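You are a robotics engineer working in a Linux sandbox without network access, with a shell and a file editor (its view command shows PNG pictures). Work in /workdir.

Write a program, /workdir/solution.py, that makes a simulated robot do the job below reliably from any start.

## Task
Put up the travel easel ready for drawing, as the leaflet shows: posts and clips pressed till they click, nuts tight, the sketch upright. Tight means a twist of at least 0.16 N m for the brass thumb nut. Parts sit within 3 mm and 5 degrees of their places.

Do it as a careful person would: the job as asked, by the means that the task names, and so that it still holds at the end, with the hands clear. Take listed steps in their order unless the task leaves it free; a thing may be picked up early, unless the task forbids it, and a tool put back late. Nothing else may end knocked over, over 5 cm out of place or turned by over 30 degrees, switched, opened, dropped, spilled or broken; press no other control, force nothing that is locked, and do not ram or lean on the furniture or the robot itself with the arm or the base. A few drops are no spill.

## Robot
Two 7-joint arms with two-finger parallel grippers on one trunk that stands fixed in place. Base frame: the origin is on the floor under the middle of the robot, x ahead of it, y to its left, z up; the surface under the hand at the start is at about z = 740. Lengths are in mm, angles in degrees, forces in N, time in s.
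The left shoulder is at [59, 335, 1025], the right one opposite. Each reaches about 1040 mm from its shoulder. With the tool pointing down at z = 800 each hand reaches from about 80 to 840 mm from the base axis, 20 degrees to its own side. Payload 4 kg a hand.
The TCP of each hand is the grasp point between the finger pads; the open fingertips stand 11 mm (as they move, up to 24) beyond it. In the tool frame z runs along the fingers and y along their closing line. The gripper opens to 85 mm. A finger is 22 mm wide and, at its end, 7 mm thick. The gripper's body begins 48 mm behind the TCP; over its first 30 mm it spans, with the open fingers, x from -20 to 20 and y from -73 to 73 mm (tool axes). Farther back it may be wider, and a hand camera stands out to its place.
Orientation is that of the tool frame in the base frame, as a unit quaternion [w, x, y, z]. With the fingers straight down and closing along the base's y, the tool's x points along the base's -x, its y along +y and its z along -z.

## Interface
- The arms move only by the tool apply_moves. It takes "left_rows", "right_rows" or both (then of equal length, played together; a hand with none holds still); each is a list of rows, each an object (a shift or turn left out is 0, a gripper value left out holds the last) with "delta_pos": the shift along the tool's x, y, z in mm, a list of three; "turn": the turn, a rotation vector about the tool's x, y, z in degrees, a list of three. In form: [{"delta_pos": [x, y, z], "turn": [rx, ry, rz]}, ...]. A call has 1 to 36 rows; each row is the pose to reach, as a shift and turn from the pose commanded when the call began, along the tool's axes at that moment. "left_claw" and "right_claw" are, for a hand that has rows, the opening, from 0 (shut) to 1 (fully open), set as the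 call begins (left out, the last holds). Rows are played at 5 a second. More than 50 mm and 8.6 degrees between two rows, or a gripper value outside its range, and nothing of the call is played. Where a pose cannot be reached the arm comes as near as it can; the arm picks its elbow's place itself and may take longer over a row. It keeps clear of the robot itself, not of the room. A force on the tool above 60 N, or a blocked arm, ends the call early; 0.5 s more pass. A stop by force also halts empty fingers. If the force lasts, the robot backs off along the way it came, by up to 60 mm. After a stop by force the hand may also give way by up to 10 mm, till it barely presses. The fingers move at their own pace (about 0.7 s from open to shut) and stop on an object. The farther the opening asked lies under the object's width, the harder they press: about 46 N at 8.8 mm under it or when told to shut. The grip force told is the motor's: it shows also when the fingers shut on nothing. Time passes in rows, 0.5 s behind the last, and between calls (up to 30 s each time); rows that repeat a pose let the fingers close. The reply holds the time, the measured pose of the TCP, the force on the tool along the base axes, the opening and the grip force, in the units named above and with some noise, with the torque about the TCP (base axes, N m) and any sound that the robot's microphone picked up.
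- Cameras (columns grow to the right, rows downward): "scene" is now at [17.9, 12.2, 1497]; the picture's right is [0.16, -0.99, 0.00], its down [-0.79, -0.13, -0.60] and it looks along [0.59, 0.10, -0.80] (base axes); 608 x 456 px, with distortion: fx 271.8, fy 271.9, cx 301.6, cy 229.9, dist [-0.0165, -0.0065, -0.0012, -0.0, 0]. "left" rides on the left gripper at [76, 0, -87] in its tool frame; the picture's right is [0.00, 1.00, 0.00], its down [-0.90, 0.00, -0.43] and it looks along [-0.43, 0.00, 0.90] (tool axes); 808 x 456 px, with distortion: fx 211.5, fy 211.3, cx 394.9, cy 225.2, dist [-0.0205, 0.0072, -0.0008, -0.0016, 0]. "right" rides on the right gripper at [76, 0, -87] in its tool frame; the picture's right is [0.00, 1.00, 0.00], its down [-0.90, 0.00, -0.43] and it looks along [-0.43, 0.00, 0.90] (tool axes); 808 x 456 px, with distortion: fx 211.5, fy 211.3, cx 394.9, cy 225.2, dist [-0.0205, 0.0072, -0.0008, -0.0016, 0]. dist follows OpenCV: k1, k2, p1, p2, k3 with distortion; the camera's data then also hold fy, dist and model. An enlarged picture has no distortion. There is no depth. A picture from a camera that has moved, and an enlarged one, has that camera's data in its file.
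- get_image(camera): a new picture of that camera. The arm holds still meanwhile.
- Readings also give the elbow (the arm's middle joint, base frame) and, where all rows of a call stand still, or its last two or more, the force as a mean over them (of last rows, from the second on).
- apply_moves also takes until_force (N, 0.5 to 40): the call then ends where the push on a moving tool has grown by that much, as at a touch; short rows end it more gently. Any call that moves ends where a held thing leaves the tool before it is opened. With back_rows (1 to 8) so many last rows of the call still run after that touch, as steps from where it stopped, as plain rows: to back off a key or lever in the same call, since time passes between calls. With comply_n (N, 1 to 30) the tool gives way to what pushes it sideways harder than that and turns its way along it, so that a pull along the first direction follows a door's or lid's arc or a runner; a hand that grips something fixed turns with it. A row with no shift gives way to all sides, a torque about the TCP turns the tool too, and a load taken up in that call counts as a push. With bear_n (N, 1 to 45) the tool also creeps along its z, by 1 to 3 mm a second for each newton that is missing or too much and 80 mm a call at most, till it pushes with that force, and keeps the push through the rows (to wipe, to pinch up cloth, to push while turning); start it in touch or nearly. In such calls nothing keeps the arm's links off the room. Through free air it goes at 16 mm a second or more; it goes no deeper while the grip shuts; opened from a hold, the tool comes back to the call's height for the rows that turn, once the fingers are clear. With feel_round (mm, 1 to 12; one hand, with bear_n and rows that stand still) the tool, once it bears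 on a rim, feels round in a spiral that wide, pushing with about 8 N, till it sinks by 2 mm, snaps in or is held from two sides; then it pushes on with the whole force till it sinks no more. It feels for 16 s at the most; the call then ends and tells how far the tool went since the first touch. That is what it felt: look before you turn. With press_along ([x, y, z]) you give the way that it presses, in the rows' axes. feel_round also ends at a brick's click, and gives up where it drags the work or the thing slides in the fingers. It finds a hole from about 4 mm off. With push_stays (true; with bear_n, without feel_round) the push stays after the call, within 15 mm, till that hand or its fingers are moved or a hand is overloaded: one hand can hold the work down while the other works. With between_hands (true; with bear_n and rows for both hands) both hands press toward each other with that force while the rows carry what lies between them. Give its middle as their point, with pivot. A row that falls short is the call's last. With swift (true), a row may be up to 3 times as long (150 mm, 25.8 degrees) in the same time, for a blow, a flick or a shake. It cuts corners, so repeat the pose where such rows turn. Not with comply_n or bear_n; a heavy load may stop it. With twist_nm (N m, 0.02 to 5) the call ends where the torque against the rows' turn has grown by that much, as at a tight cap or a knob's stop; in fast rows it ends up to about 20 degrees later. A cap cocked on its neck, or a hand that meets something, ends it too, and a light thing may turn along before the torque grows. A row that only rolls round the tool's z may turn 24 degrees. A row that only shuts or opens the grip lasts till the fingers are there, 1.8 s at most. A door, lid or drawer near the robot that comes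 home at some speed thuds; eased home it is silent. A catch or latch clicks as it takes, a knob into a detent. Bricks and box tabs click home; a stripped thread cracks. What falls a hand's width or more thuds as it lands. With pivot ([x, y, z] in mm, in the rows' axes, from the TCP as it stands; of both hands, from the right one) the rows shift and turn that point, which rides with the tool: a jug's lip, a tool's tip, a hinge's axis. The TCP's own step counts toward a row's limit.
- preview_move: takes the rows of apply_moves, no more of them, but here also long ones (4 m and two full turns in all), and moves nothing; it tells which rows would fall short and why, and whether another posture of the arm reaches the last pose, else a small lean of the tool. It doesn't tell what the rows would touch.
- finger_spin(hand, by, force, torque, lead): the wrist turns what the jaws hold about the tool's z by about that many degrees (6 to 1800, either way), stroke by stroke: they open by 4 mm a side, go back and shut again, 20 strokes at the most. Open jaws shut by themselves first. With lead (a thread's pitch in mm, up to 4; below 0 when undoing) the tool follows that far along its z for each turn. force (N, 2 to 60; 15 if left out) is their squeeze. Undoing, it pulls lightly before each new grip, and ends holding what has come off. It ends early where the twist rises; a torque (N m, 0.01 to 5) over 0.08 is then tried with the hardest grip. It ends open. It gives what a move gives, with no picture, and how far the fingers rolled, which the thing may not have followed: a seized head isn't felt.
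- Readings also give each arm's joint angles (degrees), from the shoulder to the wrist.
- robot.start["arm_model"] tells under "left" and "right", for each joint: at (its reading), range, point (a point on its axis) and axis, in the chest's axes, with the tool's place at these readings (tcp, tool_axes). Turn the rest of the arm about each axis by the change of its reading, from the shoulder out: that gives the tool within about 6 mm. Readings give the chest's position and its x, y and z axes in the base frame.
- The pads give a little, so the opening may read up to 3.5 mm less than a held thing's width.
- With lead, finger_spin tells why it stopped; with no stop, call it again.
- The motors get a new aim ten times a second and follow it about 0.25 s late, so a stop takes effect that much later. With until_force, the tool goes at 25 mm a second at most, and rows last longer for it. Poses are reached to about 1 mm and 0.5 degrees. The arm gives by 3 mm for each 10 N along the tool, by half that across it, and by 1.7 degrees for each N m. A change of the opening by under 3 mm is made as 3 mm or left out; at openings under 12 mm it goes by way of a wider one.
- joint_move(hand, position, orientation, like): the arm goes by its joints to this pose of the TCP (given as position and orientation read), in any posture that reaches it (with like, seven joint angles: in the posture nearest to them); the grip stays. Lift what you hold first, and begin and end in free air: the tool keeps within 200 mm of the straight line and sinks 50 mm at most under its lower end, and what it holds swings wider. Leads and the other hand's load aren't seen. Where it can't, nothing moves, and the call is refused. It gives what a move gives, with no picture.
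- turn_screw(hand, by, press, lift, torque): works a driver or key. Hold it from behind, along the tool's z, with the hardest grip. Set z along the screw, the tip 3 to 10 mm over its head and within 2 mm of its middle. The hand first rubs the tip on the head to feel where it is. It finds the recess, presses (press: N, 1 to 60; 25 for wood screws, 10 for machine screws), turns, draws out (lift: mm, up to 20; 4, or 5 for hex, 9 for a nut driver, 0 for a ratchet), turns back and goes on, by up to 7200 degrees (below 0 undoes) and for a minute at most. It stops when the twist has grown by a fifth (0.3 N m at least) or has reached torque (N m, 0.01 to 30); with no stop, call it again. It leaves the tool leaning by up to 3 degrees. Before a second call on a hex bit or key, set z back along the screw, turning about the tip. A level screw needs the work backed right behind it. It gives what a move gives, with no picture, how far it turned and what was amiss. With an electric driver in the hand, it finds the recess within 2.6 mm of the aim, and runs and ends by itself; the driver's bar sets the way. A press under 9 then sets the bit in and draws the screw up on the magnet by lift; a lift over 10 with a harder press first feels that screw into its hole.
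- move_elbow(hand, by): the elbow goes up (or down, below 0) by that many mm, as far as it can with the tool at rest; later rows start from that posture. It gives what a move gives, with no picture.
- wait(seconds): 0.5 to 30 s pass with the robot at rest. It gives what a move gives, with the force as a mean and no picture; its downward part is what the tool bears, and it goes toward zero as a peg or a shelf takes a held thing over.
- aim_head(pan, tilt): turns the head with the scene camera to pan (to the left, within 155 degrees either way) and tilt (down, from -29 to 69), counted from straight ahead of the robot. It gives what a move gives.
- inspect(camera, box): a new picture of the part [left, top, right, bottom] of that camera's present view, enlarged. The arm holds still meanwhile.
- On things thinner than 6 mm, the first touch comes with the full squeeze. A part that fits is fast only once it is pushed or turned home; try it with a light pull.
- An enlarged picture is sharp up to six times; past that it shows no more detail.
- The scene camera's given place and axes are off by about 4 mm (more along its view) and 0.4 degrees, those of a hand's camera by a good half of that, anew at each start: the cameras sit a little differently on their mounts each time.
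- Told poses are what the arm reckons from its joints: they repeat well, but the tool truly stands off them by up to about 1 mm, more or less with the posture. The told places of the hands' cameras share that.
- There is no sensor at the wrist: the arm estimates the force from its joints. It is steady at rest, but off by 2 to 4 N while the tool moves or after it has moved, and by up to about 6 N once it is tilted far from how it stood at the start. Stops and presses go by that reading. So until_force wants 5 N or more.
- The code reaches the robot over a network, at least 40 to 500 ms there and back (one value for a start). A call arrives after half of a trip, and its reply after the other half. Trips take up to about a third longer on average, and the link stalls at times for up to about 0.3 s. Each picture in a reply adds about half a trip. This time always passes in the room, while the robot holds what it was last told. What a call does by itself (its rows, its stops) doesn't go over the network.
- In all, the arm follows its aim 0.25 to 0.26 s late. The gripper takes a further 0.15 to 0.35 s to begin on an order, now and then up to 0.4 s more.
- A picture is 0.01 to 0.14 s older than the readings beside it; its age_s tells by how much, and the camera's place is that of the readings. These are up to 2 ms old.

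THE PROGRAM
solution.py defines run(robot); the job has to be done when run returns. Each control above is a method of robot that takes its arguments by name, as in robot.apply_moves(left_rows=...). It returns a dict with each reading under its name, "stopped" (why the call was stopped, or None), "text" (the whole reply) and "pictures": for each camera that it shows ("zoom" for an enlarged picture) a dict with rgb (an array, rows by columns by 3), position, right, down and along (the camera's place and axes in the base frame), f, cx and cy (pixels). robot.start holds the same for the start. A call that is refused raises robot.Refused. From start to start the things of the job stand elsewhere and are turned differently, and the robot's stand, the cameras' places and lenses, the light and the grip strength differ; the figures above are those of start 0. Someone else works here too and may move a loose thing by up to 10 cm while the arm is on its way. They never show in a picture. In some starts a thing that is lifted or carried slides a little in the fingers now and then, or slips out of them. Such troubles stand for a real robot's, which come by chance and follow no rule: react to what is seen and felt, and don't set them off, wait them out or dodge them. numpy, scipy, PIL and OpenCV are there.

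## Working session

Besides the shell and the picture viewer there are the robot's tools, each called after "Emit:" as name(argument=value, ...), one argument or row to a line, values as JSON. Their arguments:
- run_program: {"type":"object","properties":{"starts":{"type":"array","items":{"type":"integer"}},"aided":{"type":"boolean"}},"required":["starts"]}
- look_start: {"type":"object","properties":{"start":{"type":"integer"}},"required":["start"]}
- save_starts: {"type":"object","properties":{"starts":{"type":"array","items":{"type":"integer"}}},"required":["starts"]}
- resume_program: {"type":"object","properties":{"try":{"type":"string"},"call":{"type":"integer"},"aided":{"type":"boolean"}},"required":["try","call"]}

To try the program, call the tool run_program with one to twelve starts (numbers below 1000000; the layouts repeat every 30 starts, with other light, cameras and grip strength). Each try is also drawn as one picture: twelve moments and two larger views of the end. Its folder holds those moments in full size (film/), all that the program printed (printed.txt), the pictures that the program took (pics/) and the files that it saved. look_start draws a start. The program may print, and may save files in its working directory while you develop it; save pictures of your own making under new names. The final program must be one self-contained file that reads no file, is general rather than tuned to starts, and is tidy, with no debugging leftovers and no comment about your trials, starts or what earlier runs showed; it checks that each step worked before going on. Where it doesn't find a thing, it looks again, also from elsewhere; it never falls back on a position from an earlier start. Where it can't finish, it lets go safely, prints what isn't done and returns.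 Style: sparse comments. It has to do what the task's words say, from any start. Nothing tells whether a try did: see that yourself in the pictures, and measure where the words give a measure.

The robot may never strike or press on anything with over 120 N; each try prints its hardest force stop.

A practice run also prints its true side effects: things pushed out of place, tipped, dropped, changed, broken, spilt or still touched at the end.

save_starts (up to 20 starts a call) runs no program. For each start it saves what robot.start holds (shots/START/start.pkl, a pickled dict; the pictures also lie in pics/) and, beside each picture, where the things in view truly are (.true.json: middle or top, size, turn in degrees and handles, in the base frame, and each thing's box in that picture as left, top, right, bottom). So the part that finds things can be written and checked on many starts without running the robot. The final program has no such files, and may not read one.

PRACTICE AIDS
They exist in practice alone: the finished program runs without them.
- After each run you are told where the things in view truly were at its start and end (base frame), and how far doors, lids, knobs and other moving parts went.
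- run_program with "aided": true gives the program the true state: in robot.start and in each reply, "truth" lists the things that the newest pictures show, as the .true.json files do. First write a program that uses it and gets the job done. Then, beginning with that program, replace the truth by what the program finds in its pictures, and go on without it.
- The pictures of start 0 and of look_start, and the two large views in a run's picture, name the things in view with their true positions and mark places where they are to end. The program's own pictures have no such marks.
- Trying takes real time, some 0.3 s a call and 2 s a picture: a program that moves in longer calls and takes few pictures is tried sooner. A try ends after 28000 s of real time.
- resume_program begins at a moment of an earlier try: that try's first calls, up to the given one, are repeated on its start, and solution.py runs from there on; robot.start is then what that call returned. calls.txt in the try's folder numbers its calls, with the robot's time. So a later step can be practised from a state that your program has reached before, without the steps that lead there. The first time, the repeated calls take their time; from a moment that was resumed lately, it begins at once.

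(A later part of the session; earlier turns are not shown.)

```bash
cd /workdir; cat dev/f_table.py dev/g_plan.py
```

```text
# ---------------------------------------------------------------- what is on the table

KIT = ('base', 'leaflet', 'rack', 'holder', 'cradle', 'ledge', 'rail', 'arm', 'arm', 'bottle', 'eraser',
       'nut', 'nut', 'short post', 'short post', 'clip', 'clip')
FITTINGS = ('leaflet', 'rack', 'holder', 'cradle')
GENTLE, ROUND, SHEETS = ('eraser', 'bottle'), ('nut', 'bottle'), ('board', 'pad')
PLAIN = {'clip': 0.8}
AREA = ((170, 900), (-660, 740))
LEVEL = (5, 5, 0.05, 0.05, 0.05, 5)
NEARLY_LEVEL = (5, 5, 0.6, 0.25, 0.25, 5)
ROUGH = (6, 6, 4, 0.5, 0.5, 6)
STOWED = (5, 5, 0.5, 1.5, 1.5, 5)
LOOSE = (5, 5, 5, 6, 6, 6)
ODDS = {NEARLY_LEVEL: 1.0, STOWED: 0.9, LOOSE: 0.8}


class Thing:
    """A thing is upset if it may lie any way up: after a fall, or once it was not where it had been."""

    def __init__(self, kind, carrier=None, slot=None):
        self.kind, self.shape = kind, SHAPES[kind]
        self.carrier, self.slot = carrier, slot
        self.pose = self.last = None
        self.upset = False

    @property
    def middle(self):
        return carry(self.pose, self.shape.middle)

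    def corners(self, margin=0):
        return carry(self.pose, self.shape.corners + margin * unit(self.shape.corners - self.shape.middle))

    def cloud(self):
        return carry(self.pose, self.shape.skin(int(np.clip(self.shape.radius / 30, 3, 8)))[:, :3])


def laid(shape, T):
    """The pose nearest to T in which the shape rests on the table."""
    rest = max(shape.rests, key=lambda rest: rest[2, :3] @ T[2, :3])
    middle = shift(*carry(T, shape.middle))
    T = middle @ pose(rotvec=swing(T[:3, :3] @ rest[2, :3], Z)) @ inv(middle) @ T
    return moved(T, -Z * headroom(shape, T))


def lies(shape, T):
    return max(apart(laid(shape, T), T)) < 1.5


def usual_rest(kind):
    """How a thing of this kind is laid out."""
    T = {'short post': turn(Y, 90), 'clip': UPRIGHT}.get(kind)
    return np.eye(4) if T is None else moved(T, -Z * carry(T, SHAPES[kind].corners)[:, 2].min())


@functools.cache
def distinct_rests(kind):
    """The ways in which a part can lie, with only one of those that look the same."""
    rests, twins = [], TWINS.get(kind, [np.eye(4)])
    for T in sorted(SHAPES[kind].rests, key=lambda T: -T[2, 2].round(1) - 0.01 * T[2, 0]):
        low = carry(T, SHAPES[kind].corners)[:, 2].max() < 130
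        if low and all(angle(T[2, :3], (rest @ twin)[2, :3]) > 20 for rest in rests for twin in twins):
            rests.append(T)
    return rests


def likest(kind, T, wanted):
    """Of the poses in which a part looks as it does at T, the nearest to a wanted one."""
    if kind in ROUND:
        return frame(T[:3, 3], wanted[:3, 1], T[:3, 2])
    return min((T @ twin for twin in TWINS.get(kind, [np.eye(4)])), key=lambda T: apart(T, wanted)[1])


def propped(shape, T, eye, cloud):
    """The pose in which a shape that is seen at T comes to rest on the table and on a cloud of points."""
    relief = np.full((512, 512), TABLE)
    np.maximum.at(relief, tuple((cloud[:, :2] // 4).astype(int).T), cloud[:, 2])
    relief = cv2.morphologyEx(relief, cv2.MORPH_CLOSE, np.ones((3, 3)))
    middle, skin = carry(T, shape.middle), shape.skin(4)[:, :3] - shape.middle
    tilts = Rotation.from_rotvec(box(range(-12, 13, 2), range(-12, 13, 2), (0,)), degrees=True)
    T = T.copy()
    for _ in range(4):
        options = tilts.as_matrix() @ T[:3, :3]
        points = skin[::len(skin) // 1500 + 1] @ options.transpose(0, 2, 1)
        under = relief[tuple(np.moveaxis((points[..., :2] + middle[:2]) // 4, 2, 0).astype(int))]
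        heights = (under - points[..., 2]).max(1)
        best = np.argmin(heights + tilts.magnitude())
        middle = eye + (middle - eye) * (heights[best] - eye[2]) / (middle[2] - eye[2])
        T[:3, :3], T[:3, 3] = options[best], middle - options[best] @ shape.middle
    return T


def wide_fit(shape, T, view, others, give, spans=None, axes=None, reach=3.0):
    """The fit from T, or a clearly better one from farther round it."""
    if axes is None:
        axes = frame(carry(T, shape.middle), T[:3, np.abs(T[2, :3]).argmin()], Z)
    best, around = Fit(shape, T, view, others, give, axes, reach), T
    for turning in (1, 0) if spans else ():
        if best.support < 0.9:
            for start in sweep(view, shape, around, [(s, at, 0.6) for s, at in others],
                               np.multiply(spans, np.repeat([1, turning], 3)), around @ inv(T) @ axes, 2 + turning):
                fit = Fit(shape, start, view, others, give, start @ inv(T) @ axes, 2)
                best = fit if fit.score > best.score + 0.03 else best
        around = best.pose
    return best


def best_fit(kind, shape, T, view, others, give=LEVEL, spans=None, reach=3.0):
    """The best of the fits from T and from the poses that look much like it."""
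    middle, lying = shift(*shape.middle), kind in GRIPS and lies(shape, T)
    starts = [T @ middle @ alike @ inv(middle) for alike in ALIKE.get(kind, [np.eye(4)])]
    fits = [wide_fit(shape, laid(shape, T) if lying else T, view, others, give, spans, reach=reach) for T in starts]
    return max(fits, key=lambda fit: fit.score + 0.01 * (fit is fits[0]))


class Table:
    """The easel, the parts that are still loose and the things that they stand in."""

    def __init__(self):
        self.things = []
        for kind in KIT:
            thing = Thing(kind)
            self.things += [thing] + [Thing(rider, thing, slot) for rider, slot in RIDERS.get(kind, ())]
        self.easel = self.things[0]
        self.members = [(self.easel.shape, np.eye(4))]
        self.seen_spots, self.blanks = [], []

    def known(self, *but):
        return [thing for thing in self.things if thing.pose is not None and thing not in but]

    def others(self, *but):
        return [(thing.shape, thing.pose) for thing in self.known(*but)]

    def cloud(self, *but):
        return np.vstack([thing.cloud() for thing in self.known(*but)])

    def attach(self, thing, place):
        self.things.remove(thing)
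        self.members.append((thing.shape, place))
        self.easel.shape = Shape.union(self.members)

    def riders(self, thing):
        return [rider for rider in self.things if rider.carrier is thing]

    def forget(self, thing):
        thing = thing.carrier or thing
        thing.upset = thing.kind in GRIPS
        for member in [thing] + self.riders(thing):
            if member.pose is not None:
                member.last, member.pose = member.pose, None

    def clear(self, thing, T):
        """Whether a thing at T would be outside of all the others."""
        return all(gap(thing.shape, T, other.cloud()) > -min(3, thing.shape.size.min() / 4)
                   and gap(other.shape, other.pose, carry(T, [thing.shape.middle])) > 0 for other in self.known(thing))

    def blank(self, thing, T):
        """Whether the head was wrong before about such a thing at T."""
        return any(kind == thing.kind and np.linalg.norm(spot - carry(T, thing.shape.middle)) < 20
                   for kind, spot in self.blanks)

    def search(self, thing, shape, view, area, rests, piled=False):
        """Fits of a thing's shape among what the others leave unexplained, the likeliest last."""
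        others, part = self.others(thing), thing.kind in GRIPS
        least = 0.4 if area is AREA else 0.7
        tints, headings = unexplained(view, others, piled), (-130, -50) if thing.kind == 'leaflet' else (0, 360)
        found = sorted((item for rest in rests for item in Search(view, tints, shape, rest).best(area, headings)
                        if item[0] > 0.3), key=lambda item: -item[0])
        if piled:
            cloud = self.cloud(thing)
            found = [(score, propped(shape, T, view.place[:3, 3], cloud)) for score, T in found[:14]]
        found = [(score, T) for score, T in found if not (area is AREA and self.blank(thing, T))
                 and (not lies(shape, T) if piled else not part or self.clear(thing, T))]
        fits, give = [], LOOSE if piled else LEVEL if part else ROUGH
        for score, T in found[:10]:
            if area is not AREA or not fits or score > fits[-1][0] - 0.75:
                spans = (8, 8, 0, 0, 0, 12) if thing.upset and score > found[0][0] - 0.1 else None
                fit = best_fit(thing.kind, shape, T, view, others, give, spans, 3 + shape.radius / 40)
                if fit.support > least and fit.score > 0.28 and (score + fit.score > 0.88 or fit.support > 0.75):
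                    fits = sorted(fits + [(score + fit.score, fit)], key=lambda item: item[0])
        return [fit for _, fit in fits]

    def find(self, thing, view, area=AREA, any_way=False):
        """Looks for a thing, with what rides in it, where it last was and then all over the area."""
        riders, shape, part, fits = self.riders(thing), thing.shape, thing.kind in GRIPS, []
        if riders:
            shape = Shape.union([(shape, np.eye(4))] + [(rider.shape, rider.slot) for rider in riders])
        if thing.last is not None and not any_way and not (area is AREA and self.blank(thing, thing.last)):
            fit = wide_fit(shape, thing.last, view, self.others(), LEVEL if part else ROUGH, (8, 8, 0, 0, 0, 5))
            if fit.good and fit.score > 0.28 and (area is AREA or fit.support > 0.7):
                fits = [fit]
        for piled in (False, True)[:1 + any_way]:
            rests = distinct_rests(thing.kind) if any_way else [usual_rest(thing.kind)]
            fits = fits or self.search(thing, shape, view, area, rests, piled)
        if fits:
            T = fits[-1].pose
            thing.pose = T if part else frame(np.r_[T[:2, 3], TABLE], np.cross(Z, T[:3, 0]), Z)
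            thing.upset |= any_way
            self.seen_spots += [] if thing.upset else [thing.middle[:2]]
            for rider in riders:
                rider.pose = thing.pose @ rider.slot
            for rider in riders:
                rider.pose = best_fit(rider.kind, rider.shape, rider.pose, view, self.others(rider), reach=2).pose

    def shows(self, view, thing):
        points = carry(thing.pose, thing.shape.edges[::10, :3])
        return view.seen(points, [(shape, T, 1) for shape, T in self.others(thing)]).mean() > 0.6

    def measure(self, thing, view):
        """Fits a thing in a close view; forgets it and gives false if it is not there."""
        shape, others = thing.shape, self.others(thing, thing.carrier)
        starts = [(thing.pose, NEARLY_LEVEL if thing is self.easel or lies(shape, thing.pose) else STOWED)]
        if thing.upset and not lies(shape, thing.pose):
            T = propped(shape, thing.pose, view.place[:3, 3], self.cloud(thing))
            starts += [(thing.pose, LOOSE), (T, NEARLY_LEVEL if lies(shape, T) else STOWED)]
        spans = (21, 21, 0, 0, 0, 2 if thing is self.easel else 10)
        fits = [(best_fit(thing.kind, shape, T, view, others, give, spans), give) for T, give in starts]
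        if thing.upset:
            area, rests = np.add.outer(thing.middle[:2], (-50, 50)), distinct_rests(thing.kind)
            fits += [(rival, NEARLY_LEVEL) for rival in self.search(thing, shape, view, area, rests)]
            rests = [moved(rest, Z * headroom(shape, thing.pose)) for rest in rests]
            fits += [(rival, LOOSE) for rival in self.search(thing, shape, view, area, rests, True)]
        fit, give = max(fits, key=lambda item: item[0].evidence * item[0].good * item[0].tint ** 0.5 * ODDS[item[1]])
        if fit.good:
            thing.pose = laid(shape, fit.pose) if give is NEARLY_LEVEL else fit.pose
        else:
            self.blanks.append((thing.kind, thing.middle))
            self.forget(thing)
        return fit.good

    def review(self, view):
        """Forgets the things that the view shows to be gone."""
        for thing in self.known():
            if thing.pose is not None and thing.kind not in FITTINGS and self.shows(view, thing):
                fit = Fit(thing.shape, thing.pose, view, self.others(thing), LEVEL, reach=3)
                if fit.score < 0.28 or fit.support < 0.4:
                    self.forget(thing)

    def find_lost(self, view, area=AREA):
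        for any_way in (False, True):
            for thing in self.things:
                if thing.pose is None and thing.carrier is None and (thing.kind in GRIPS or not any_way):
                    self.find(thing, view, area, any_way)

    def lacks(self, kind=None):
        """The things that have not been found: all of them, or those needed to fit a part of this kind."""
        lost = [thing for thing in self.things if thing.pose is None]
        at_hand = any(thing.kind == kind for thing in self.known())
        return [thing for thing in lost if kind is None or thing is self.easel or thing.kind == kind and not at_hand]

    def free_spots(self, radius, spacing, count):
        """Spots with room round them between the things, spread over the table's middle."""
        cloud = cKDTree(self.cloud()[::5, :2])
        hull = ConvexHull(self.seen_spots).equations
        spots = box(range(260, 720, 15), range(-380, 400, 15), (TABLE,))
        spots = spots[(spots[:, :2] @ hull[:, :2].T + hull[:, 2]).max(1) < 0]
        room = cloud.query(spots[:, :2])[0]
        merit = np.minimum(room, radius + 50) - 0.1 * np.hypot(spots[:, 0] - 450, spots[:, 1])
        chosen = []
        for k in np.argsort(-merit):
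            if room[k] > 25 and len(chosen) < count and all(np.linalg.norm(spots[k] - spot) > spacing for spot in chosen):
                chosen.append(spots[k])
        return chosen


# ---------------------------------------------------------------- choosing grips and ways

GAP, SEATED = 14.0, 2.8


class Seat:
    """A place for a part on the easel.

    The part goes in by depth, against the direction out, and is let go at the pose release.
    Where the hand has more to do after that, it must also reach its grip on the pose sequel.
    """

    def __init__(self, name, kind, place, depth, out=None, release=None, sequel=None):
        self.name, self.kind, self.place, self.depth, self.sequel = name, kind, place, depth, sequel
        self.out = place[:3, 2] if out is None else out
        self.release = place if release is None else release

    def turned(self, T):
        return Seat(self.name, self.kind, self.place @ T, self.depth, self.out, self.release @ T, self.sequel)


POSTS = [Seat(f'the {side} {kind}', kind, shift(x, y, DECK), 16)
         for kind, y in (('tall post', POST_Y), ('short post', -POST_Y))
         for side, x in (('left', -POST_X), ('right', POST_X))]


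def steady(kind, rest):
    """Whether a part may be left lying so between two grips."""
    up = rest[2, :3]
    if 'post' in kind:
        return abs(up[2]) < 0.5
    if kind == 'clip':
        return abs(up[0]) < 0.5 and up[1] > -0.5
    return up[2] > 0.99 and kind not in SHEETS or kind == 'nut' and up[0] > 0.94


class Surroundings:
    """The room that a hand has while it handles a thing."""

    def __init__(self, table, thing=None):
        sure = [other for other in table.known(thing) if other is table.easel or thing and other is thing.carrier]
        self.sure, self.rough = (np.vstack([np.zeros((1, 3))] + [other.cloud() for other in group])
                                 for group in (sure, table.known(thing, *sure)))
        self.all = np.vstack([self.sure, self.rough])

    def room(self, shape, T):
        return min(gap(shape, T, self.all), headroom(shape, T))

    def grip_cost(self, T, width):
        """What it costs to close on something at T; infinite where the hand would hit something."""
        shape = gripper(round(width + SPARE))
        T = T @ shift(z=fingertip(width) - fingertip(width + SPARE))
        if headroom(shape, T) < 1.2 or gap(shape, T, self.sure) < 0.8:
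            return np.inf
        near = min(gap(shape, T, self.rough), self.room(gripper(85), T @ shift(z=-HOVER)))
        return np.inf if near < 1.5 else 5 * ramp(near, 10, 1.5) ** 2


def pose_cost(hand, T, lift):
    """What the arm's reach and the camera's view cost at tool poses, hovering and lifted too."""
    lifted = T.copy()
    lifted[..., :3, 3] += lift
    strain = np.maximum.reduce([hand.strain(T), hand.strain(T @ shift(z=-HOVER)), hand.strain(lifted)])
    tilt, slant = angle(T[..., :3, 2], -Z), angle(T[..., :3, :3] @ MOUNT[:3, 2], -Z)
    return np.where(tilt > 66, np.inf, strain + (tilt / 55) ** 2 + 2.5 * ramp(slant, 45, 80) ** 2)


class Plan:
    """The cheapest chain of grips that takes a thing to a goal, set down on the way if need be.

    Stops are (pose, lift, toll, seat); the starts have an infinite toll, the goals have none. Room is
    checked only for the grips that a chain uses, and the search is repeated till a whole chain has passed.
    """

    def __init__(self, hands, table, thing, stops, failed):
        self.thing, self.grips = thing, GRIPS[thing.kind]
        self.around = Surroundings(table, thing)
        twins = TWINS[thing.kind] if thing.upset and thing.kind in TWINS else [np.eye(4)]
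        self.stops = [(thing.pose @ twin, Z * 35, np.inf, None) for twin in twins] + stops
        self.tolls = np.array([toll for _, _, toll, _ in self.stops])
        self.costs = np.full((len(self.stops), len(hands), len(self.grips.poses)), np.inf, np.float32)
        sights = inv(self.grips.poses @ MOUNT)[:, 1:3] @ np.c_[thing.shape.corners, np.ones(len(thing.shape.corners))].T
        for costs, (T, lift, toll, seat) in zip(self.costs, self.stops):
            tools = T @ self.grips.poses
            free = headroom(gripper(round(self.grips.widths.max())), tools) > 1.2
            free &= ~self.grips.makeshift | (seat is None)
            if thing.kind == 'nut' and toll == 0:
                free &= self.grips.leans == 0
            for k, hand in enumerate(hands):
                costs[k, free] = pose_cost(hand, tools[free], lift)
                if seat and seat.sequel is not None:
                    costs[k] += hand.strain(table.easel.pose @ seat.sequel @ self.grips.poses)
        for hand, grip in failed:
            self.costs[:, hands.index(hand)] += 1.5 * (np.abs(self.grips.poses - grip)[:, :3, :3].max((1, 2)) < 0.1)
        self.costs += self.grips.costs / 2 + 0.8 * (sights.sum(1).min(1) < 0)
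        self.checked = set()
        self.cost, self.legs = self.cheapest()
        while not all([self.passes(stop, grip) for *ends, _, grip in self.legs for stop in ends]):
            self.cost, self.legs = self.cheapest()

    def cheapest(self):
        costs = self.costs.reshape(len(self.stops), -1)
        to_go, rounds = np.where(self.tolls == 0, 0, np.inf), []
        for _ in range(4):
            setting = costs + np.float32(to_go + self.tolls)[:, None]
            taking = costs + setting.min(0)
            rounds.append((taking, setting))
            to_go = np.where(self.tolls == 0, 0, taking.min(1))
        stop, legs = to_go[np.isinf(self.tolls)].argmin(), []
        cost = to_go[stop]
        while self.tolls[stop] > 0 and np.isfinite(cost):
            taking, setting = rounds.pop()
            option = taking[stop].argmin()
            legs.append((stop, setting[:, option].argmin(), *divmod(option, len(self.grips.poses))))
            stop = legs[-1][1]
        return cost, legs

    def room_cost(self, stop, grip):
        return self.around.grip_cost(self.stops[stop][0] @ self.grips.poses[grip], self.grips.widths[grip])

    def passes(self, stop, grip):
        """Whether a grip has all the room it wants; if not, the stop's grips are costed for room, once."""
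        T, _, toll, seat = self.stops[stop]
        if seat is None and np.isfinite(toll) and gap(self.thing.shape, T, self.around.all) < 20:
            self.costs[stop] = np.inf
        elif stop in self.checked or self.room_cost(stop, grip) == 0:
            return True
        self.checked.add(stop)
        for other in np.flatnonzero(np.isfinite(self.costs[stop]).any(0)):
            self.costs[stop, :, other] += self.room_cost(stop, other)
        return False


def ways(hand, goal, around, width, floor):
    """Paths to a goal that keep the hand and its load clear and above a floor, the lowest first."""
    start, shapes = hand.pose, [(gripper(round(width)), np.eye(4))]
    if hand.thing:
        shapes.append((hand.thing.shape, hand.held))
    for level in np.arange(min(start[2, 3], goal[2, 3]), 1200, 22):
        up, over = (hand.within_reach(moved(T, Z * max(level - T[2, 3], 0))) for T in (start, goal))
        options = []
        for laps in (0, 1, -1):
            across = [hand.within_reach(T, 14) for T in blend(up, over, 40, laps=laps)[:-1]] + [over]
            rolls = np.unwrap(hand.posture(np.array([start] + across))[3], period=360)
            rolls += 360 * round((hand.reading('joint angles')[6] - rolls[0]) / 360)
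            options.append((abs(rolls[-1]), across))
        across = min(options, key=lambda option: option[0])[1]
        checks = [T for A, B in zip([up] + across, across) for T in blend(A, B, 22, 5)]
        if all(headroom(shape, T @ held) > floor and around.room(shape, T @ held) > 18
               for T in checks for shape, held in shapes):
            yield [T for A, B in zip([start, up] + across, [up] + across + [goal]) for T in blend(A, B, 42, 8.3)
                   if max(apart(A, B)) > 0.3] + [goal]
```

```bash
cd /workdir; cat dev/z_trace.py dev/tools.py dev/build.py dev/lg.sh dev/lg2.sh dev/ed.py; cat /tmp/pre.py; ls runs | tail -20; df -h /workdir | tail -1
```

```text
# ---------------------------------------------------------------- DEV TRACE (not in the final program)
import pickle, base64, time, traceback, os, sys, zlib
np.set_printoptions(precision=1, suppress=True, linewidth=200)
_L = dict(n=0, pic=0, f=None, views=[], fits=[], t0=time.time(), step='')
def log(*a):
    if _L['f'] is None: _L['f'] = open('log.txt', 'w')
    print(*a, file=_L['f'], flush=True)
def _p(T): return f"{np.round(T[:3,3],1)} r{np.round(rotvec(T),1)}"
_call = Rig.call
def _traced_call(self, method, **a):
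    _L['n'] += 1
    try:
        r = _call(self, method, **a)
    except Trouble as e:
        _L['n'] -= 1
        log('   refused', method, e); raise
    if method != 'inspect':
        opts = {k: (len(v) if 'rows' in k else np.round(v, 2).tolist() if not isinstance(v, str) else v) for k, v in a.items()}
        s = f"   #{_L['n']} {method} {opts}"
        side = a.get('hand') or ('left' if 'left_rows' in a else 'right' if 'right_rows' in a else None)
        if side and 'left_position' in r:
            s += f" t{r['time_s']:.0f} p{r[side+'_position']} F{r[side+'_wrist_force']} w{r[side+'_width']} g{r[side+'_gripper_force']} j{[round(x) for x in r[side+'_joint angles']]}".replace(', ', ',')
        if r.get('stopped'): s += f" STOP {r['stopped']}"
        extra = [l for l in r['text'].splitlines() if not l.startswith(('time_s', 'left_', 'right_', 'chest', 'head pan', 'left joints', 'right joints'))]
        if extra and not (method == 'preview_move' and 'short' not in r['text']): s += ' | ' + ' / '.join(extra)[:420]
        log(s)
    return r
Rig.call = _traced_call
def _overlay(view, items, name):
    im = np.clip(view.image * 140, 0, 255).astype('u1')[..., ::-1].copy()
    for k, (sh, T) in enumerate(items):
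        rows, outl, *_ = visible_edges(view, sh, T, [(s, t, 0) for j, (s, t) in enumerate(items) if j != k])
        for p, o in zip(view.project(carry(T, rows[:, :3]))[0], outl):
            cv2.circle(im, tuple((p * 16).astype(int)), 14, (0, 255, 0) if o else (255, 0, 255), -1, cv2.LINE_AA, 4)
    cv2.imwrite(f"v{_L['n']:04d}_{name.replace(' ', '_')}.jpg", im, [cv2.IMWRITE_JPEG_QUALITY, 88])
_look = Hand.look
def _traced_look(self, *a, **k):
    v = _look(self, *a, **k); _L['views'].append((v, _L['n']))
    if hasattr(_L['w'], 'table'): pickle.dump(dict(_state(_L['w']), hand=self.name, place=v.place), open(f"look{_L['n']}.pkl", 'wb'))
    return v
Hand.look = _traced_look
_fit = Fit.__init__
def _traced_fit(self, shape, *a, **k):
    _fit(self, shape, *a, **k); self.shape = shape; _L['fits'].append(self)
Fit.__init__ = _traced_fit
def _state(w):
    t = w.table
    kinds = {id(s): k for k, s in SHAPES.items()}
    return dict(v=1, things=[(x.kind, x.pose, x.upset, t.things.index(x.carrier) if x.carrier in t.things else None, x.slot) for x in t.things],
                members=[(kinds[id(s)], T) for s, T in t.members], spots=t.seen_spots, head=w.head_error, sightings=w.sightings, greys=w.rig.greys,
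                lenses={n: dict(f=p['f'], cx=p['cx'], cy=p['cy'], shape=p['rgb'].shape) for n, p in w.rig.lenses.items()},
                last={k: v for k, v in w.rig.last.items() if k not in ('pictures', 'text', 'truth')}, n=_L['n'],
                hands=[(h.mount, t.things.index(h.thing) if h.thing in t.things else None, h.held) for h in w.hands])
def _restore(w, s):
    t = w.table
    t.things = [Thing(k) for k, *_ in s['things']]
    for x, (k, T, lying, c, slot) in zip(t.things, s['things']):
        x.pose, x.upset, x.carrier, x.slot = T, lying and s.get("v", 0) > 0, None if c is None else t.things[c], slot
    t.easel = w.easel = t.things[0]
    t.members = [(SHAPES[k], T) for k, T in s['members']]
    if len(t.members) > 1: t.easel.shape = Shape.union(t.members)
    t.seen_spots, w.head_error, w.sightings = s['spots'], s['head'], s.get('sightings', [])
    for h, (m, k, held) in zip(w.hands, s['hands']):
        h.mount, h.thing, h.held = m, None if k is None else t.things[k], held
def _dump(w, name):
    items = w.table.others() + [(h.thing.shape, h.pose @ h.held) for h in w.hands if h.thing and h.held is not None]
    for v, n in _L['views']:
        keep, _L['n'] = _L['n'], n
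        _overlay(v, items, name); _L['n'] = keep
    _L['views'] = []
def _wrap(cls, name, after=None):
    f = getattr(cls, name)
    def g(self, *a, **k):
        what = ' '.join(str(getattr(x, 'name', None) or getattr(x, 'kind', '')) for x in a)
        log(f"> {name} {what}")
        if name != 'put': _L['fits'] = []
        try:
            r = f(self, *a, **k)
        except Trouble as e:
            log(f"! {name}: {e}"); _dump(self, 'fail_' + name); raise
        except Exception:
            if name in ('attempt', 'find_lost', 'send_home'): log('CRASH', traceback.format_exc()); print('CRASH', name)
            raise
        finally:
            if name in ('measure_load', 'measure_easel', 'check', 'locate', 'verify', 'take'):
                log('     fits', ' '.join(f'{x.support:.2f}/{x.tint:.2f}' for x in _L['fits'][:14]))
        if after: after(self, r, *a)
        return r
    setattr(cls, name, g)
_line = Hand.feel
def _traced_feel(self, *a, **k):
    if _L['views']: _dump(_L['w'], 'pre')
    r = _line(self, *a, **k); log(f'     feel left {r:.1f}'); return r
Hand.feel = _traced_feel
def _after_load(w, r, hand, *a): log('     held', _p(hand.held))
def _after_easel(w, r, *a): log('     easel', _p(w.easel.pose)); _dump(w, 'easel')
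def _after_take(w, r, hand, *a): log('     took', r, _p(hand.held) if hand.thing else ''); _dump(w, 'take')
def _after_check(w, r, *a):
    f = _L['fits'][-1]; log('     check', a[0].name, 'off', round(float(r), 1), np.round(f.change, 1), round(f.support, 2), round(f.tint, 2))
    _dump(w, 'check')
for _n, _a in dict(take=_after_take, measure_load=_after_load, measure_easel=_after_easel, insert=None, lay_down=None, let_go=None,
                   find_lost=None, check=_after_check, put=None, fasten_clip=None, fasten_nut=None, aim=None, fasten_post=None, fasten_pad=None, fasten_board=None, survey=None, send_home=None, drag=None, attempt=None).items():
    if hasattr(Builder, _n): _wrap(Builder, _n, _a)
_plan = Plan.__init__
def _traced_plan(self, *a, **k):
    t = time.time(); _plan(self, *a, **k)
    log(f"   plan {self.thing.kind} at {np.round(self.thing.middle)} up {(self.thing.pose[2,:3]*100).round().astype(int)} cost {self.cost:.1f} {time.time()-t:.1f}s", [(int(s), int(e), 'LR'[h], int(self.grips.leans[g]), round(float(self.costs[s, h, g]), 1), round(float(self.costs[e, h, g]), 1)) for s, e, h, g in self.legs])
Plan.__init__ = _traced_plan
_init, _stock, _put = Builder.__init__, Builder.take_stock, Builder.put
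class _Done(BaseException): pass
def _traced_init(self, robot):
    _L['w'] = self
    if not RESUME: return _init(self, robot)
    s = pickle.loads(zlib.decompress(base64.b64decode(RESUME)))
    def rig_init(rig, robot):
        rig.robot, rig.last, rig.greys, rig.catches = robot, s['last'], s['greys'], 0
        rig.lenses = {n: dict(p, rgb=np.zeros(p['shape'], 'u1')) for n, p in s['lenses'].items()}
    Rig.__init__ = rig_init
    _init(self, robot); _restore(self, s); _L['n'] = s['n']
def _traced_stock(self):
    if not RESUME:
        _stock(self); _dump(self, 'stock')
        log('missing', [x.kind for x in self.table.things if x.pose is None])
        for x in self.table.known(): log('  ', x.kind, np.round(carry(x.pose, x.shape.middle)), round(heading(x.pose[:3, 0])))
def _traced_put(self, seat, *a, **k):
    k0 = [s.name for s in STEPS].index(seat.name)
    if k0 < FIRST: return True
    if not os.path.exists(f'state{k0}.pkl'): pickle.dump(_state(self), open(f'state{k0}.pkl', 'wb'))
    if k0 >= UNTIL: raise _Done()
    log(f"=== step {k0} {seat.name} call {_L['n']} real {time.time()-_L['t0']:.0f}")
    return _put(self, seat, *a, **k)
Builder.__init__, Builder.take_stock, Builder.put = _traced_init, _traced_stock, _traced_put
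_run = run
def run(robot):
    try:
        _run(robot)
    except _Done:
        pass
    except Exception:
        print(traceback.format_exc()[-900:]); log(traceback.format_exc())
    w = _L['w']
    pickle.dump(_state(w), open('state_end.pkl', 'wb'))
    if not os.path.exists(f'state{len(w.table.members)-1}.pkl') and not any(h.thing for h in w.hands):
        pickle.dump(_state(w), open(f'state{len(w.table.members)-1}.pkl', 'wb'))
    print(f"on easel: {len(w.table.members)-1}, calls {_L['n']}, real {time.time()-_L['t0']:.0f} s")
import sys, os, json, pickle, glob
D=os.path.dirname(os.path.abspath(__file__))
for f in sorted(os.path.basename(x) for x in glob.glob(D+'/[a-j]_*.py')):
    exec(compile(open(os.path.join(D,f)).read(),f,'exec'))
np.set_printoptions(precision=2,suppress=True,linewidth=160)
def loadpic(f):
    c=json.load(open(f[:-4]+'.json')); c={k:(np.array(v) if isinstance(v,list) else v) for k,v in c.items()}
    c['rgb']=cv2.imread(f)[...,::-1].copy(); return c
def mkview(f,corr=np.eye(4),grey=(118,121,124)):
    c=loadpic(f); v=View(c,frame(c['position'],c['down'],c['along'])@corr,grey); v.rgb=c['rgb']; return v
def overlay(view,items,scale=1,crop=True,rot=False,gain=1.3,pad=25):
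    im=np.clip(view.image*120*gain,0,255).astype('u1')[...,::-1].copy() if not hasattr(view,'rgb') else np.clip(view.rgb[...,::-1]*float(gain),0,255).astype('u1')
    im=cv2.resize(im,None,fx=scale,fy=scale,interpolation=cv2.INTER_CUBIC); U=[]
    for k,(sh,T) in enumerate(items):
        rows,outl,*_=visible_edges(view,sh,T,[(s,t,0) for j,(s,t) in enumerate(items) if j!=k])
        uv=(view.project(carry(T,rows[:,:3]))[0]+0.5)*scale-0.5; U.append(uv)
        for p,o in zip(uv,outl): cv2.circle(im,tuple((p*16).astype(int)),12,(0,255,0) if o else (255,0,255),-1,cv2.LINE_AA,4)
    U=np.vstack(U) if U else []
    if crop and len(U):
        a=np.maximum(U.min(0)-pad,0).astype(int); b=(U.max(0)+pad).astype(int); im=im[a[1]:b[1],a[0]:b[0]]
    return np.ascontiguousarray(im[::-1,::-1]) if rot else im
def tile(ims,W=1600,out='/tmp/a.png'):
    rows=[[]]; w=0
    for i in ims:
        i=i[:,:W]
        if w+i.shape[1]>W: rows.append([]); w=0
        rows[-1].append(i); w+=i.shape[1]+3
    R=[]
    for r in rows:
        if not r: continue
        H=max(i.shape[0] for i in r); m=np.hstack([np.pad(i,((0,H-i.shape[0]+3),(0,3),(0,0))) for i in r])[:,:W]
        R.append(np.pad(m,((0,0),(0,W-m.shape[1]),(0,0))))
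    cv2.imwrite(out,np.vstack(R))
def show(T): return f"{np.round(T[:3,3],2)} yaw {heading(T[:3,0]):.2f} tilt {angle(T[:3,2],Z):.2f}"
def survey(s,run='009'):
    d=pickle.load(open(f'../runs/{run}_start{s}/survey.pkl','rb')); v=View(d['p'],camera_pose(d['p']),d['greys']['scene']); return v
COL=dict(wood=(0,110,255),pale=(160,255,255),brass=(0,255,0),blue=(255,0,0),green=(0,120,0),black=(255,0,255),white=(255,255,255),dark=(255,0,255))
def tintmap(v): return np.clip(sum(v.tints[k][...,None]*np.array(COL[k]) for k in v.tints if k in COL),0,255).astype('u1')
_tr=open(os.path.join(D,'z_trace.py')).read()
exec(_tr[_tr.index('def _restore'):_tr.index('def _dump')])
def worker(s):
    w=Builder.__new__(Builder); rig=w.rig=Rig.__new__(Rig); rig.last,rig.greys=s['last'],s['greys']
    w.hands=[Hand(rig,n) for n in ('left','right')]; w.table=Table(); w.failed=[]; _restore(w,s); return w
def at(run,n):
    s=pickle.load(open(f'{D}/../runs/{run}/look{n}.pkl','rb')); w=worker(s); hand=w.hands[s['hand']=='right']
    v=View(loadpic(picfile(run,n)),s['place'],s['greys'][s['hand']])
    v.blockers=[(gripper(round(hand.width),False),hand.pose,1.5)]
    return w,hand,v
def picfile(run,n):
    calls=[int(l.split()[0]) for l in open(f'{D}/../runs/{run}/calls.txt') if l.split()[-1]=='inspect']
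    files=sorted(glob.glob(f'{D}/../runs/{run}/pics/*_zoom.png'),key=lambda f:int(os.path.basename(f).split('_')[0]))
    return files[calls.index(n)-len(calls)]
def resid(view,shape,T,others=(),scale=2,reach=0.9,pad=20,gain=1.3):
    im=cv2.resize(np.clip(view.image*120*gain,0,255).astype('u1')[...,::-1],None,fx=scale,fy=scale,interpolation=cv2.INTER_CUBIC)
    pts,planes,weight,pixel,*_=find_edges(view,shape,T,[(s,a,0.6) for s,a in others],reach)
    P=carry(T,pts); miss=(P*planes[:,:3]).sum(1)+planes[:,3]; uv=(view.project(P)[0]+.5)*scale-.5
    for p,m,w,px in zip(uv,miss,weight,pixel):
        c=(255,0,0) if w==0 else (0,255,0) if abs(m)<np.hypot(.4,1.2*px) else (0,0,255)
        cv2.circle(im,tuple((p*16).astype(int)),20 if w!=0.35 else 12,c,-1,cv2.LINE_AA,4)
    a=np.maximum(uv.min(0)-pad,0).astype(int); b=(uv.max(0)+pad).astype(int); return im[a[1]:b[1],a[0]:b[0]]
def overviews(run):
    """call numbers of the first picture of each overview"""
    L=[l.split() for l in open(f'{D}/../runs/{run}/calls.txt')]
    return [int(l[0])+1 for l in L if l[-1]=='aim_head']
def overview(run,n,state=0):
    s=pickle.load(open(f'{D}/../runs/{run}/state{state}.pkl','rb'))
    p=stitch([loadpic(picfile(run,n+k)) for k in range(6)])
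    return View(p,camera_pose(p)@s['head'],s['greys']['scene'])
"""build.py final | dev [until] [run_dir first]"""
import sys, os, pickle, base64, zlib, glob
D=os.path.dirname(os.path.abspath(__file__))
src=''.join(open(f).read() for f in sorted(glob.glob(D+'/[a-j]_*.py')))
if sys.argv[1]!='final':
    until=int(sys.argv[2]) if len(sys.argv)>2 else 99
    resume,first='',0
    if len(sys.argv)>3:
        first=int(sys.argv[4]); raw=open(f'{D}/../runs/{sys.argv[3]}/state{first}.pkl','rb').read()
        resume=base64.b64encode(zlib.compress(raw)).decode(); print('resume', sys.argv[3], 'call', pickle.loads(raw)['n'])
    src+=f"\nUNTIL, FIRST, RESUME = {until}, {first}, {resume!r}\n"+open(D+'/z_trace.py').read()
    if os.path.exists(D+'/y_extra.py'): src+=open(D+'/y_extra.py').read()
compile(src,'solution.py','exec')
open(D+'/../solution.py','w').write(src); print(len(src.splitlines()),'lines')
#!/bin/bash
# lg.sh run [from-pattern] : compact log
cd /workdir/runs/$1; awk -v p="${2:-=== step}" 'index($0,p){f=1} f' log.txt | grep -v "^  File\|^    [a-z~_]\|preview_move {'[a-z_]*': [0-9]*}$" | sed "s/apply_moves //; s/'//g; s/left_rows: /L/; s/right_rows: /R/; s/left_claw/claw/; s/right_claw/claw/" | cut -c1-${3:-230}
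#!/bin/bash
# lg2.sh run from to : terse log between call numbers
cd /workdir/runs/$1; awk -v a="$2" -v b="$3" '$1 ~ /^#/ && substr($1,2)+0 >= a {f=1} f{ if ($1 ~ /^#/ && substr($1,2)+0 > b) exit; print}' log.txt | grep -v "^  File\|^    [a-z~_]\|preview_move {'[a-z_]*': [0-9]*}$\|^> \(measure\|let_go\|put\|insert\|check\)" | sed "s/apply_moves //; s/'//g; s/left_rows: /L/; s/right_rows: /R/; s/left_claw/claw/; s/right_claw/claw/; s/ t[0-9]* p/ p/; s/the commanded pose is now the measured one//g; s/the force on the tool changed by as much as was asked/touch/g; s/| stopped in row.*touch;//; s/stopped in row//; s/^  *//" | if [ -z "$5" ]; then sed 's/ j\[[-0-9,]*\]//'; else cat; fi | cut -c1-${4:-200}
def sub(f,a,b,n=1):
    s=open(f).read(); assert s.count(a)>=1,(f,a); open(f,'w').write(s.replace(a,b,n))
def between(f,a,b,new):
    s=open(f).read(); i=s.index(a); j=s.index(b,i) if b else len(s); open(f,'w').write(s[:i]+new+s[j:])
exec(open('/workdir/dev/tools.py').read().replace("os.path.dirname(os.path.abspath(__file__))","'/workdir/dev'"))
def looks(run): return sorted(int(f.split('look')[1][:-4]) for f in glob.glob(f'/workdir/runs/{run}/look*.pkl'))
def crop(v,mid,r=22,size=380,items=()):
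    uv,d=v.project(mid); h=r*v.f/d; s=size/(2*h)
    M=np.array([[s,0,size/2-s*uv[0]],[0,s,size/2-s*uv[1]]])
    im=cv2.warpAffine(np.clip(v.image*150,0,255).astype('u1')[...,::-1],M,(size,size),flags=cv2.INTER_CUBIC)
    for sh,T in items:
        rows,outl,*_=visible_edges(v,sh,T,[])
        for p,o in zip(v.project(carry(T,rows[:,:3]))[0]@M[:,:2].T+M[:,2],outl): cv2.circle(im,tuple((p*16).astype(int)),14,(0,255,0) if o else (255,0,255),-1,cv2.LINE_AA,4)
    cv2.putText(im,f'{angle(v.place[:3,3]-mid,Z):.0f}deg {d:.0f}mm',(3,13),0,0.5,(0,255,255),1)
    return im
025_start29
025_start37
025_start57
025_start85
026_start31
026_start32
026_start33
026_start34
027_start31
027_start32
027_start33
027_start34
028_start115
028_start120
028_start121
028_start122
028_start123
028_start124
028_start125
028_start126
/dev/vda        252G  4.8G   77G   6% /
```

```bash
cd /workdir/dev; cat ../runs/028_start121/printed.txt | head -40; echo ------; cat ../runs/028_start123/printed.txt | head -40; echo -----; grep -n "=== step\|^!\|CRASH" ../runs/028_start121/log.txt | cut -c1-200 | head -60
```

```text
the left clip: the clip slipped out
the left clip: joint_move was refused: it found no way there; nothing moved
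the left clip: joint_move was refused: it found no way there; nothing moved
the left clip: joint_move was refused: it found no way there; nothing moved
the left clip: joint_move was refused: it found no way there; nothing moved
the left clip: joint_move was refused: it found no way there; nothing moved
the left clip: joint_move was refused: it found no way there; nothing moved
the left clip: joint_move was refused: it found no way there; nothing moved
Not done: the left clip, the right clip, the eraser, the bottle, the pencil.
on easel: 12, calls 343, real 1452 s
------
the left clip: the clip did not come between the fingers
the pencil: the easel is not where it was
the pencil: the easel is not where it was
The easel is ready.
on easel: 17, calls 554, real 1803 s
-----
44:=== step 0 the left tall post call 26 real 209
89:=== step 1 the right tall post call 48 real 247
127:=== step 2 the left short post call 65 real 271
171:=== step 3 the right short post call 86 real 303
239:=== step 4 the rail call 123 real 357
279:=== step 5 the left arm call 141 real 381
320:=== step 6 the right arm call 159 real 415
356:=== step 7 the ledge call 174 real 439
396:=== step 8 the left nut call 192 real 468
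441:=== step 9 the right nut call 214 real 809
509:=== step 10 the board call 247 real 1235
546:=== step 11 the pad call 264 real 1281
586:=== step 12 the left clip call 283 real 1335
604:! send_home: the clip slipped out
605:! lay_down: the clip slipped out
606:! attempt: the clip slipped out
649:! send_home: joint_move was refused: it found no way there; nothing moved
650:! lay_down: joint_move was refused: it found no way there; nothing moved
651:! attempt: joint_move was refused: it found no way there; nothing moved
657:! send_home: joint_move was refused: it found no way there; nothing moved
658:! lay_down: joint_move was refused: it found no way there; nothing moved
659:! attempt: joint_move was refused: it found no way there; nothing moved
665:! send_home: joint_move was refused: it found no way there; nothing moved
666:! lay_down: joint_move was refused: it found no way there; nothing moved
667:! attempt: joint_move was refused: it found no way there; nothing moved
673:! send_home: joint_move was refused: it found no way there; nothing moved
674:! lay_down: joint_move was refused: it found no way there; nothing moved
675:! attempt: joint_move was refused: it found no way there; nothing moved
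681:! send_home: joint_move was refused: it found no way there; nothing moved
682:! lay_down: joint_move was refused: it found no way there; nothing moved
683:! attempt: joint_move was refused: it found no way there; nothing moved
689:! send_home: joint_move was refused: it found no way there; nothing moved
690:! lay_down: joint_move was refused: it found no way there; nothing moved
691:! attempt: joint_move was refused: it found no way there; nothing moved
697:! send_home: joint_move was refused: it found no way there; nothing moved
698:! lay_down: joint_move was refused: it found no way there; nothing moved
699:! attempt: joint_move was refused: it found no way there; nothing moved
704:! send_home: joint_move was refused: it found no way there; nothing moved
705:! lay_down: joint_move was refused: it found no way there; nothing moved
709:! send_home: joint_move was refused: it found no way there; nothing moved
```

```bash
cd /workdir/dev; grep -n "=== step\|^!\|CRASH\| check .* off" ../runs/028_start123/log.txt | cut -c1-200 | head -90
```

```text
54:=== step 0 the left tall post call 36 real 224
98:     check the left tall post off 0.2 [ 0.2 -0.1 -0.2  0.2 -0.2 -0.1] 1.0 0.96
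99:=== step 1 the right tall post call 58 real 262
141:     check the right tall post off 0.3 [-0.1 -0.4 -0.4 -0.4 -0.1 -0. ] 0.96 0.99
142:=== step 2 the left short post call 79 real 295
182:     check the left short post off 0.3 [-0.4 -0.  -0.2 -0.1  0.2 -0.5] 0.79 1.0
183:=== step 3 the right short post call 98 real 331
225:     check the right short post off 0.3 [-0.4  0.2  0.1  0.3 -0.2  0.2] 0.93 0.96
226:=== step 4 the rail call 119 real 364
266:     check the rail off 0.7 [-0.1  0.7 -0.1 -0.  -0.2  0. ] 0.99 0.99
267:=== step 5 the left arm call 138 real 395
307:     check the left arm off 0.6 [-0.1 -0.8 -0.7 -0.2 -0.1  0.1] 1.0 0.92
308:=== step 6 the right arm call 156 real 425
343:     check the right arm off 0.4 [-0.  -0.5 -0.5 -0.3  0.1  0. ] 0.97 0.92
344:=== step 7 the ledge call 171 real 454
384:     check the ledge off 1.6 [ 1.2 -1.3  0.2  0.1  0.4  0.2] 0.97 1.0
385:=== step 8 the left nut call 190 real 504
435:     check the left nut off 1.2 [ 0.   1.3  0.2 -0.1 -0.1  0. ] 0.98 0.87
436:=== step 9 the right nut call 212 real 783
491:     check the right nut off 0.5 [ 0.4  0.3  0.  -0.2 -0.1  0. ] 0.9 0.9
505:     check the right nut off 0.4 [-0.   0.1 -0.8 -0.2 -0.2 -0. ] 0.83 0.85
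506:=== step 10 the board call 247 real 1160
542:     check the board off 1.8 [-0.1 -1.   0.8  0.1 -0.5  0.2] 0.7 1.0
543:=== step 11 the pad call 264 real 1205
582:     check the pad off 1.0 [ 0.6  0.7  1.5  0.7 -0.2  0. ] 0.98 0.82
583:=== step 12 the left clip call 283 real 1254
600:! take: the clip did not come between the fingers
602:! attempt: the clip did not come between the fingers
679:     check the left clip off 6.3 [-0.1  3.4  2.8  0.  -0.3  0.2] 0.61 1.0
713:     check the left clip off 1.5 [ 1.4  0.2  0.2  0.4 -0.  -0.1] 0.98 0.98
714:=== step 13 the right clip call 366 real 1476
782:     check the right clip off 7.5 [-0.7  2.   2.8 -0.6  0.  -0.1] 0.99 0.99
813:     check the right clip off 1.0 [ 1.  -0.   0.2 -1.2  0.1 -0.1] 0.96 0.98
814:=== step 14 the eraser call 423 real 1616
849:     check the eraser off 0.7 [ 0.6  0.  -0.3 -0.2 -0.1 -0.1] 0.98 0.88
850:=== step 15 the bottle call 438 real 1642
888:     check the bottle off 0.7 [ 0.6 -0.4 -0.1 -0.  -0.1  0. ] 0.96 0.8
889:=== step 16 the pencil call 455 real 1677
910:! measure_easel: the easel is not where it was
912:! aim: the easel is not where it was
913:! attempt: the easel is not where it was
961:! measure_easel: the easel is not where it was
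963:! aim: the easel is not where it was
964:! attempt: the easel is not where it was
1032:     check the pencil off 1.2 [-0.6 -0.9 -0.4  0.   0.3  0. ] 0.69 0.84
```

```bash
cd /workdir/dev; ./lg2.sh 028_start121 283 325 330 j
```

```text
#285 {L17, claw: 1.0} p[658.9,-276.0,808.7] F[-0.7,-2.2,1.9] w85.2 g0.2 j[82,90,79,50,-38,33,-54]
#287 {L4, claw: 0.59} p[689.7,-280.0,791.5] F[0.0,-1.2,2.0] w50.4 g0.0 j[76,93,81,42,-38,34,-57]
#288 {L13, until_force: 9} p[716.7,-282.8,774.6] F[-0.3,-1.5,2.6] w50.4 g0.0 j[71,95,83,32,-36,38,-61]
feel left 0.5
#289 {L1, claw: 0.0} p[717.2,-282.9,774.5] F[-0.7,0.0,3.0] w40.0 g42.2 j[71,95,83,32,-36,37,-62]
#290 {L5} p[717.5,-282.5,809.5] F[0.1,-1.0,0.6] w40.0 g42.8 j[72,92,81,35,-36,37,-58]
fits 1.00/0.96 0.48/0.95 0.49/0.95 0.35/0.89 0.38/0.52 0.48/0.95 0.39/0.52 0.39/0.89 0.49/0.94 0.32/0.88 0.38/0.46 0.48/0.88 0.37/0.46 0.53/0.95
took True [ 2.1  0.  23.4] r[-23.3  23.1 -87.6]
> lay_down left 
> send_home left
#291 {L13} p[700.8,-257.1,1141.1] F[-0.4,-1.2,1.6] w4.0 g1.6 j[67,65,79,23,-33,61,-41] STOP  13 (left hand): the held thing left the tool;  | heard: thud / stopped in row 13 (left hand): the held thing left the tool; 
! send_home: the clip slipped out
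! lay_down: the clip slipped out
! attempt: the clip slipped out
> attempt the left clip 
> find_lost 
> survey 
> send_home left
#293 {L21, claw: 1.0} p[555.2,338.5,1061.9] F[-0.2,-1.2,1.3] w85.2 g0.0 j[45,22,69,92,-31,66,24] | heard: thud
#294 {L13, claw: 1.0} p[400.0,570.9,1029.3] F[0.6,0.3,1.0] w85.2 g0.1 j[10,25,68,92,-24,79,52]
#295 joint_move {hand: left, position: [400.0, 570.0, 1030.0], orientation: [0.0, 1.0, 0.08, -0.0], like: [-35, 20, 0, 88, 0, 72, 26]} p[399.9,569.6,1030.1] F[-0.2,0.6,0.6] w85.2 g0.0 j[-35,16,1,91,0,74,26]
#296 aim_head {pan: 4, tilt: 53}
#304 {L11, claw: 1.0} p[625.9,790.8,969.3] F[-1.8,-0.7,1.2] w85.2 g0.1 j[-15,40,28,84,10,18,-38]
#305 {L2} p[623.5,791.7,965.9] F[-0.3,-1.4,1.4] w85.2 g0.1 j[-15,40,28,84,9,18,-38]
#309 {L3, claw: 1.0} p[623.9,790.8,966.2] F[-0.5,0.0,1.5] w85.2 g0.1 j[-14,41,28,84,10,18,-38]
#313 {L3, claw: 1.0} p[623.9,790.9,966.5] F[0.1,-1.4,1.4] w85.2 g0.1 j[-15,40,27,84,9,18,-37]
#317 {L3, claw: 1.0} p[624.2,790.8,953.1] F[-0.4,0.1,2.1] w85.2 g0.1 j[-14,42,29,85,10,17,-39]
> send_home left
#320 {L11, claw: 1.0} p[399.9,570.3,1030.5] F[0.2,-0.1,0.6] w85.2 g0.2 j[-36,16,0,91,0,73,26]
#322 {R13, claw: 1.0} p[660.2,-477.5,952.6] F[-0.7,1.4,-0.7] w85.2 g0.0 j[3,46,22,58,-1,75,-78]
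#325 {R10, claw: 1.0} p[710.2,-169.5,952.9] F[-0.9,-0.1,0.8] w85.2 g0.0 j[22,46,7,55,7,68,-49]
plan clip at [618.  44. 751.] up [  0 -10 100] cost inf 0.5s []
plan clip at [ 701. -387.  753.] up [  0 100   0] cost 7.2 0.7s [(0, 250, R, 45, 2.1, 0.8), (250, 2, L, 75, 0.5, 0.3)]
> take right clip   
```

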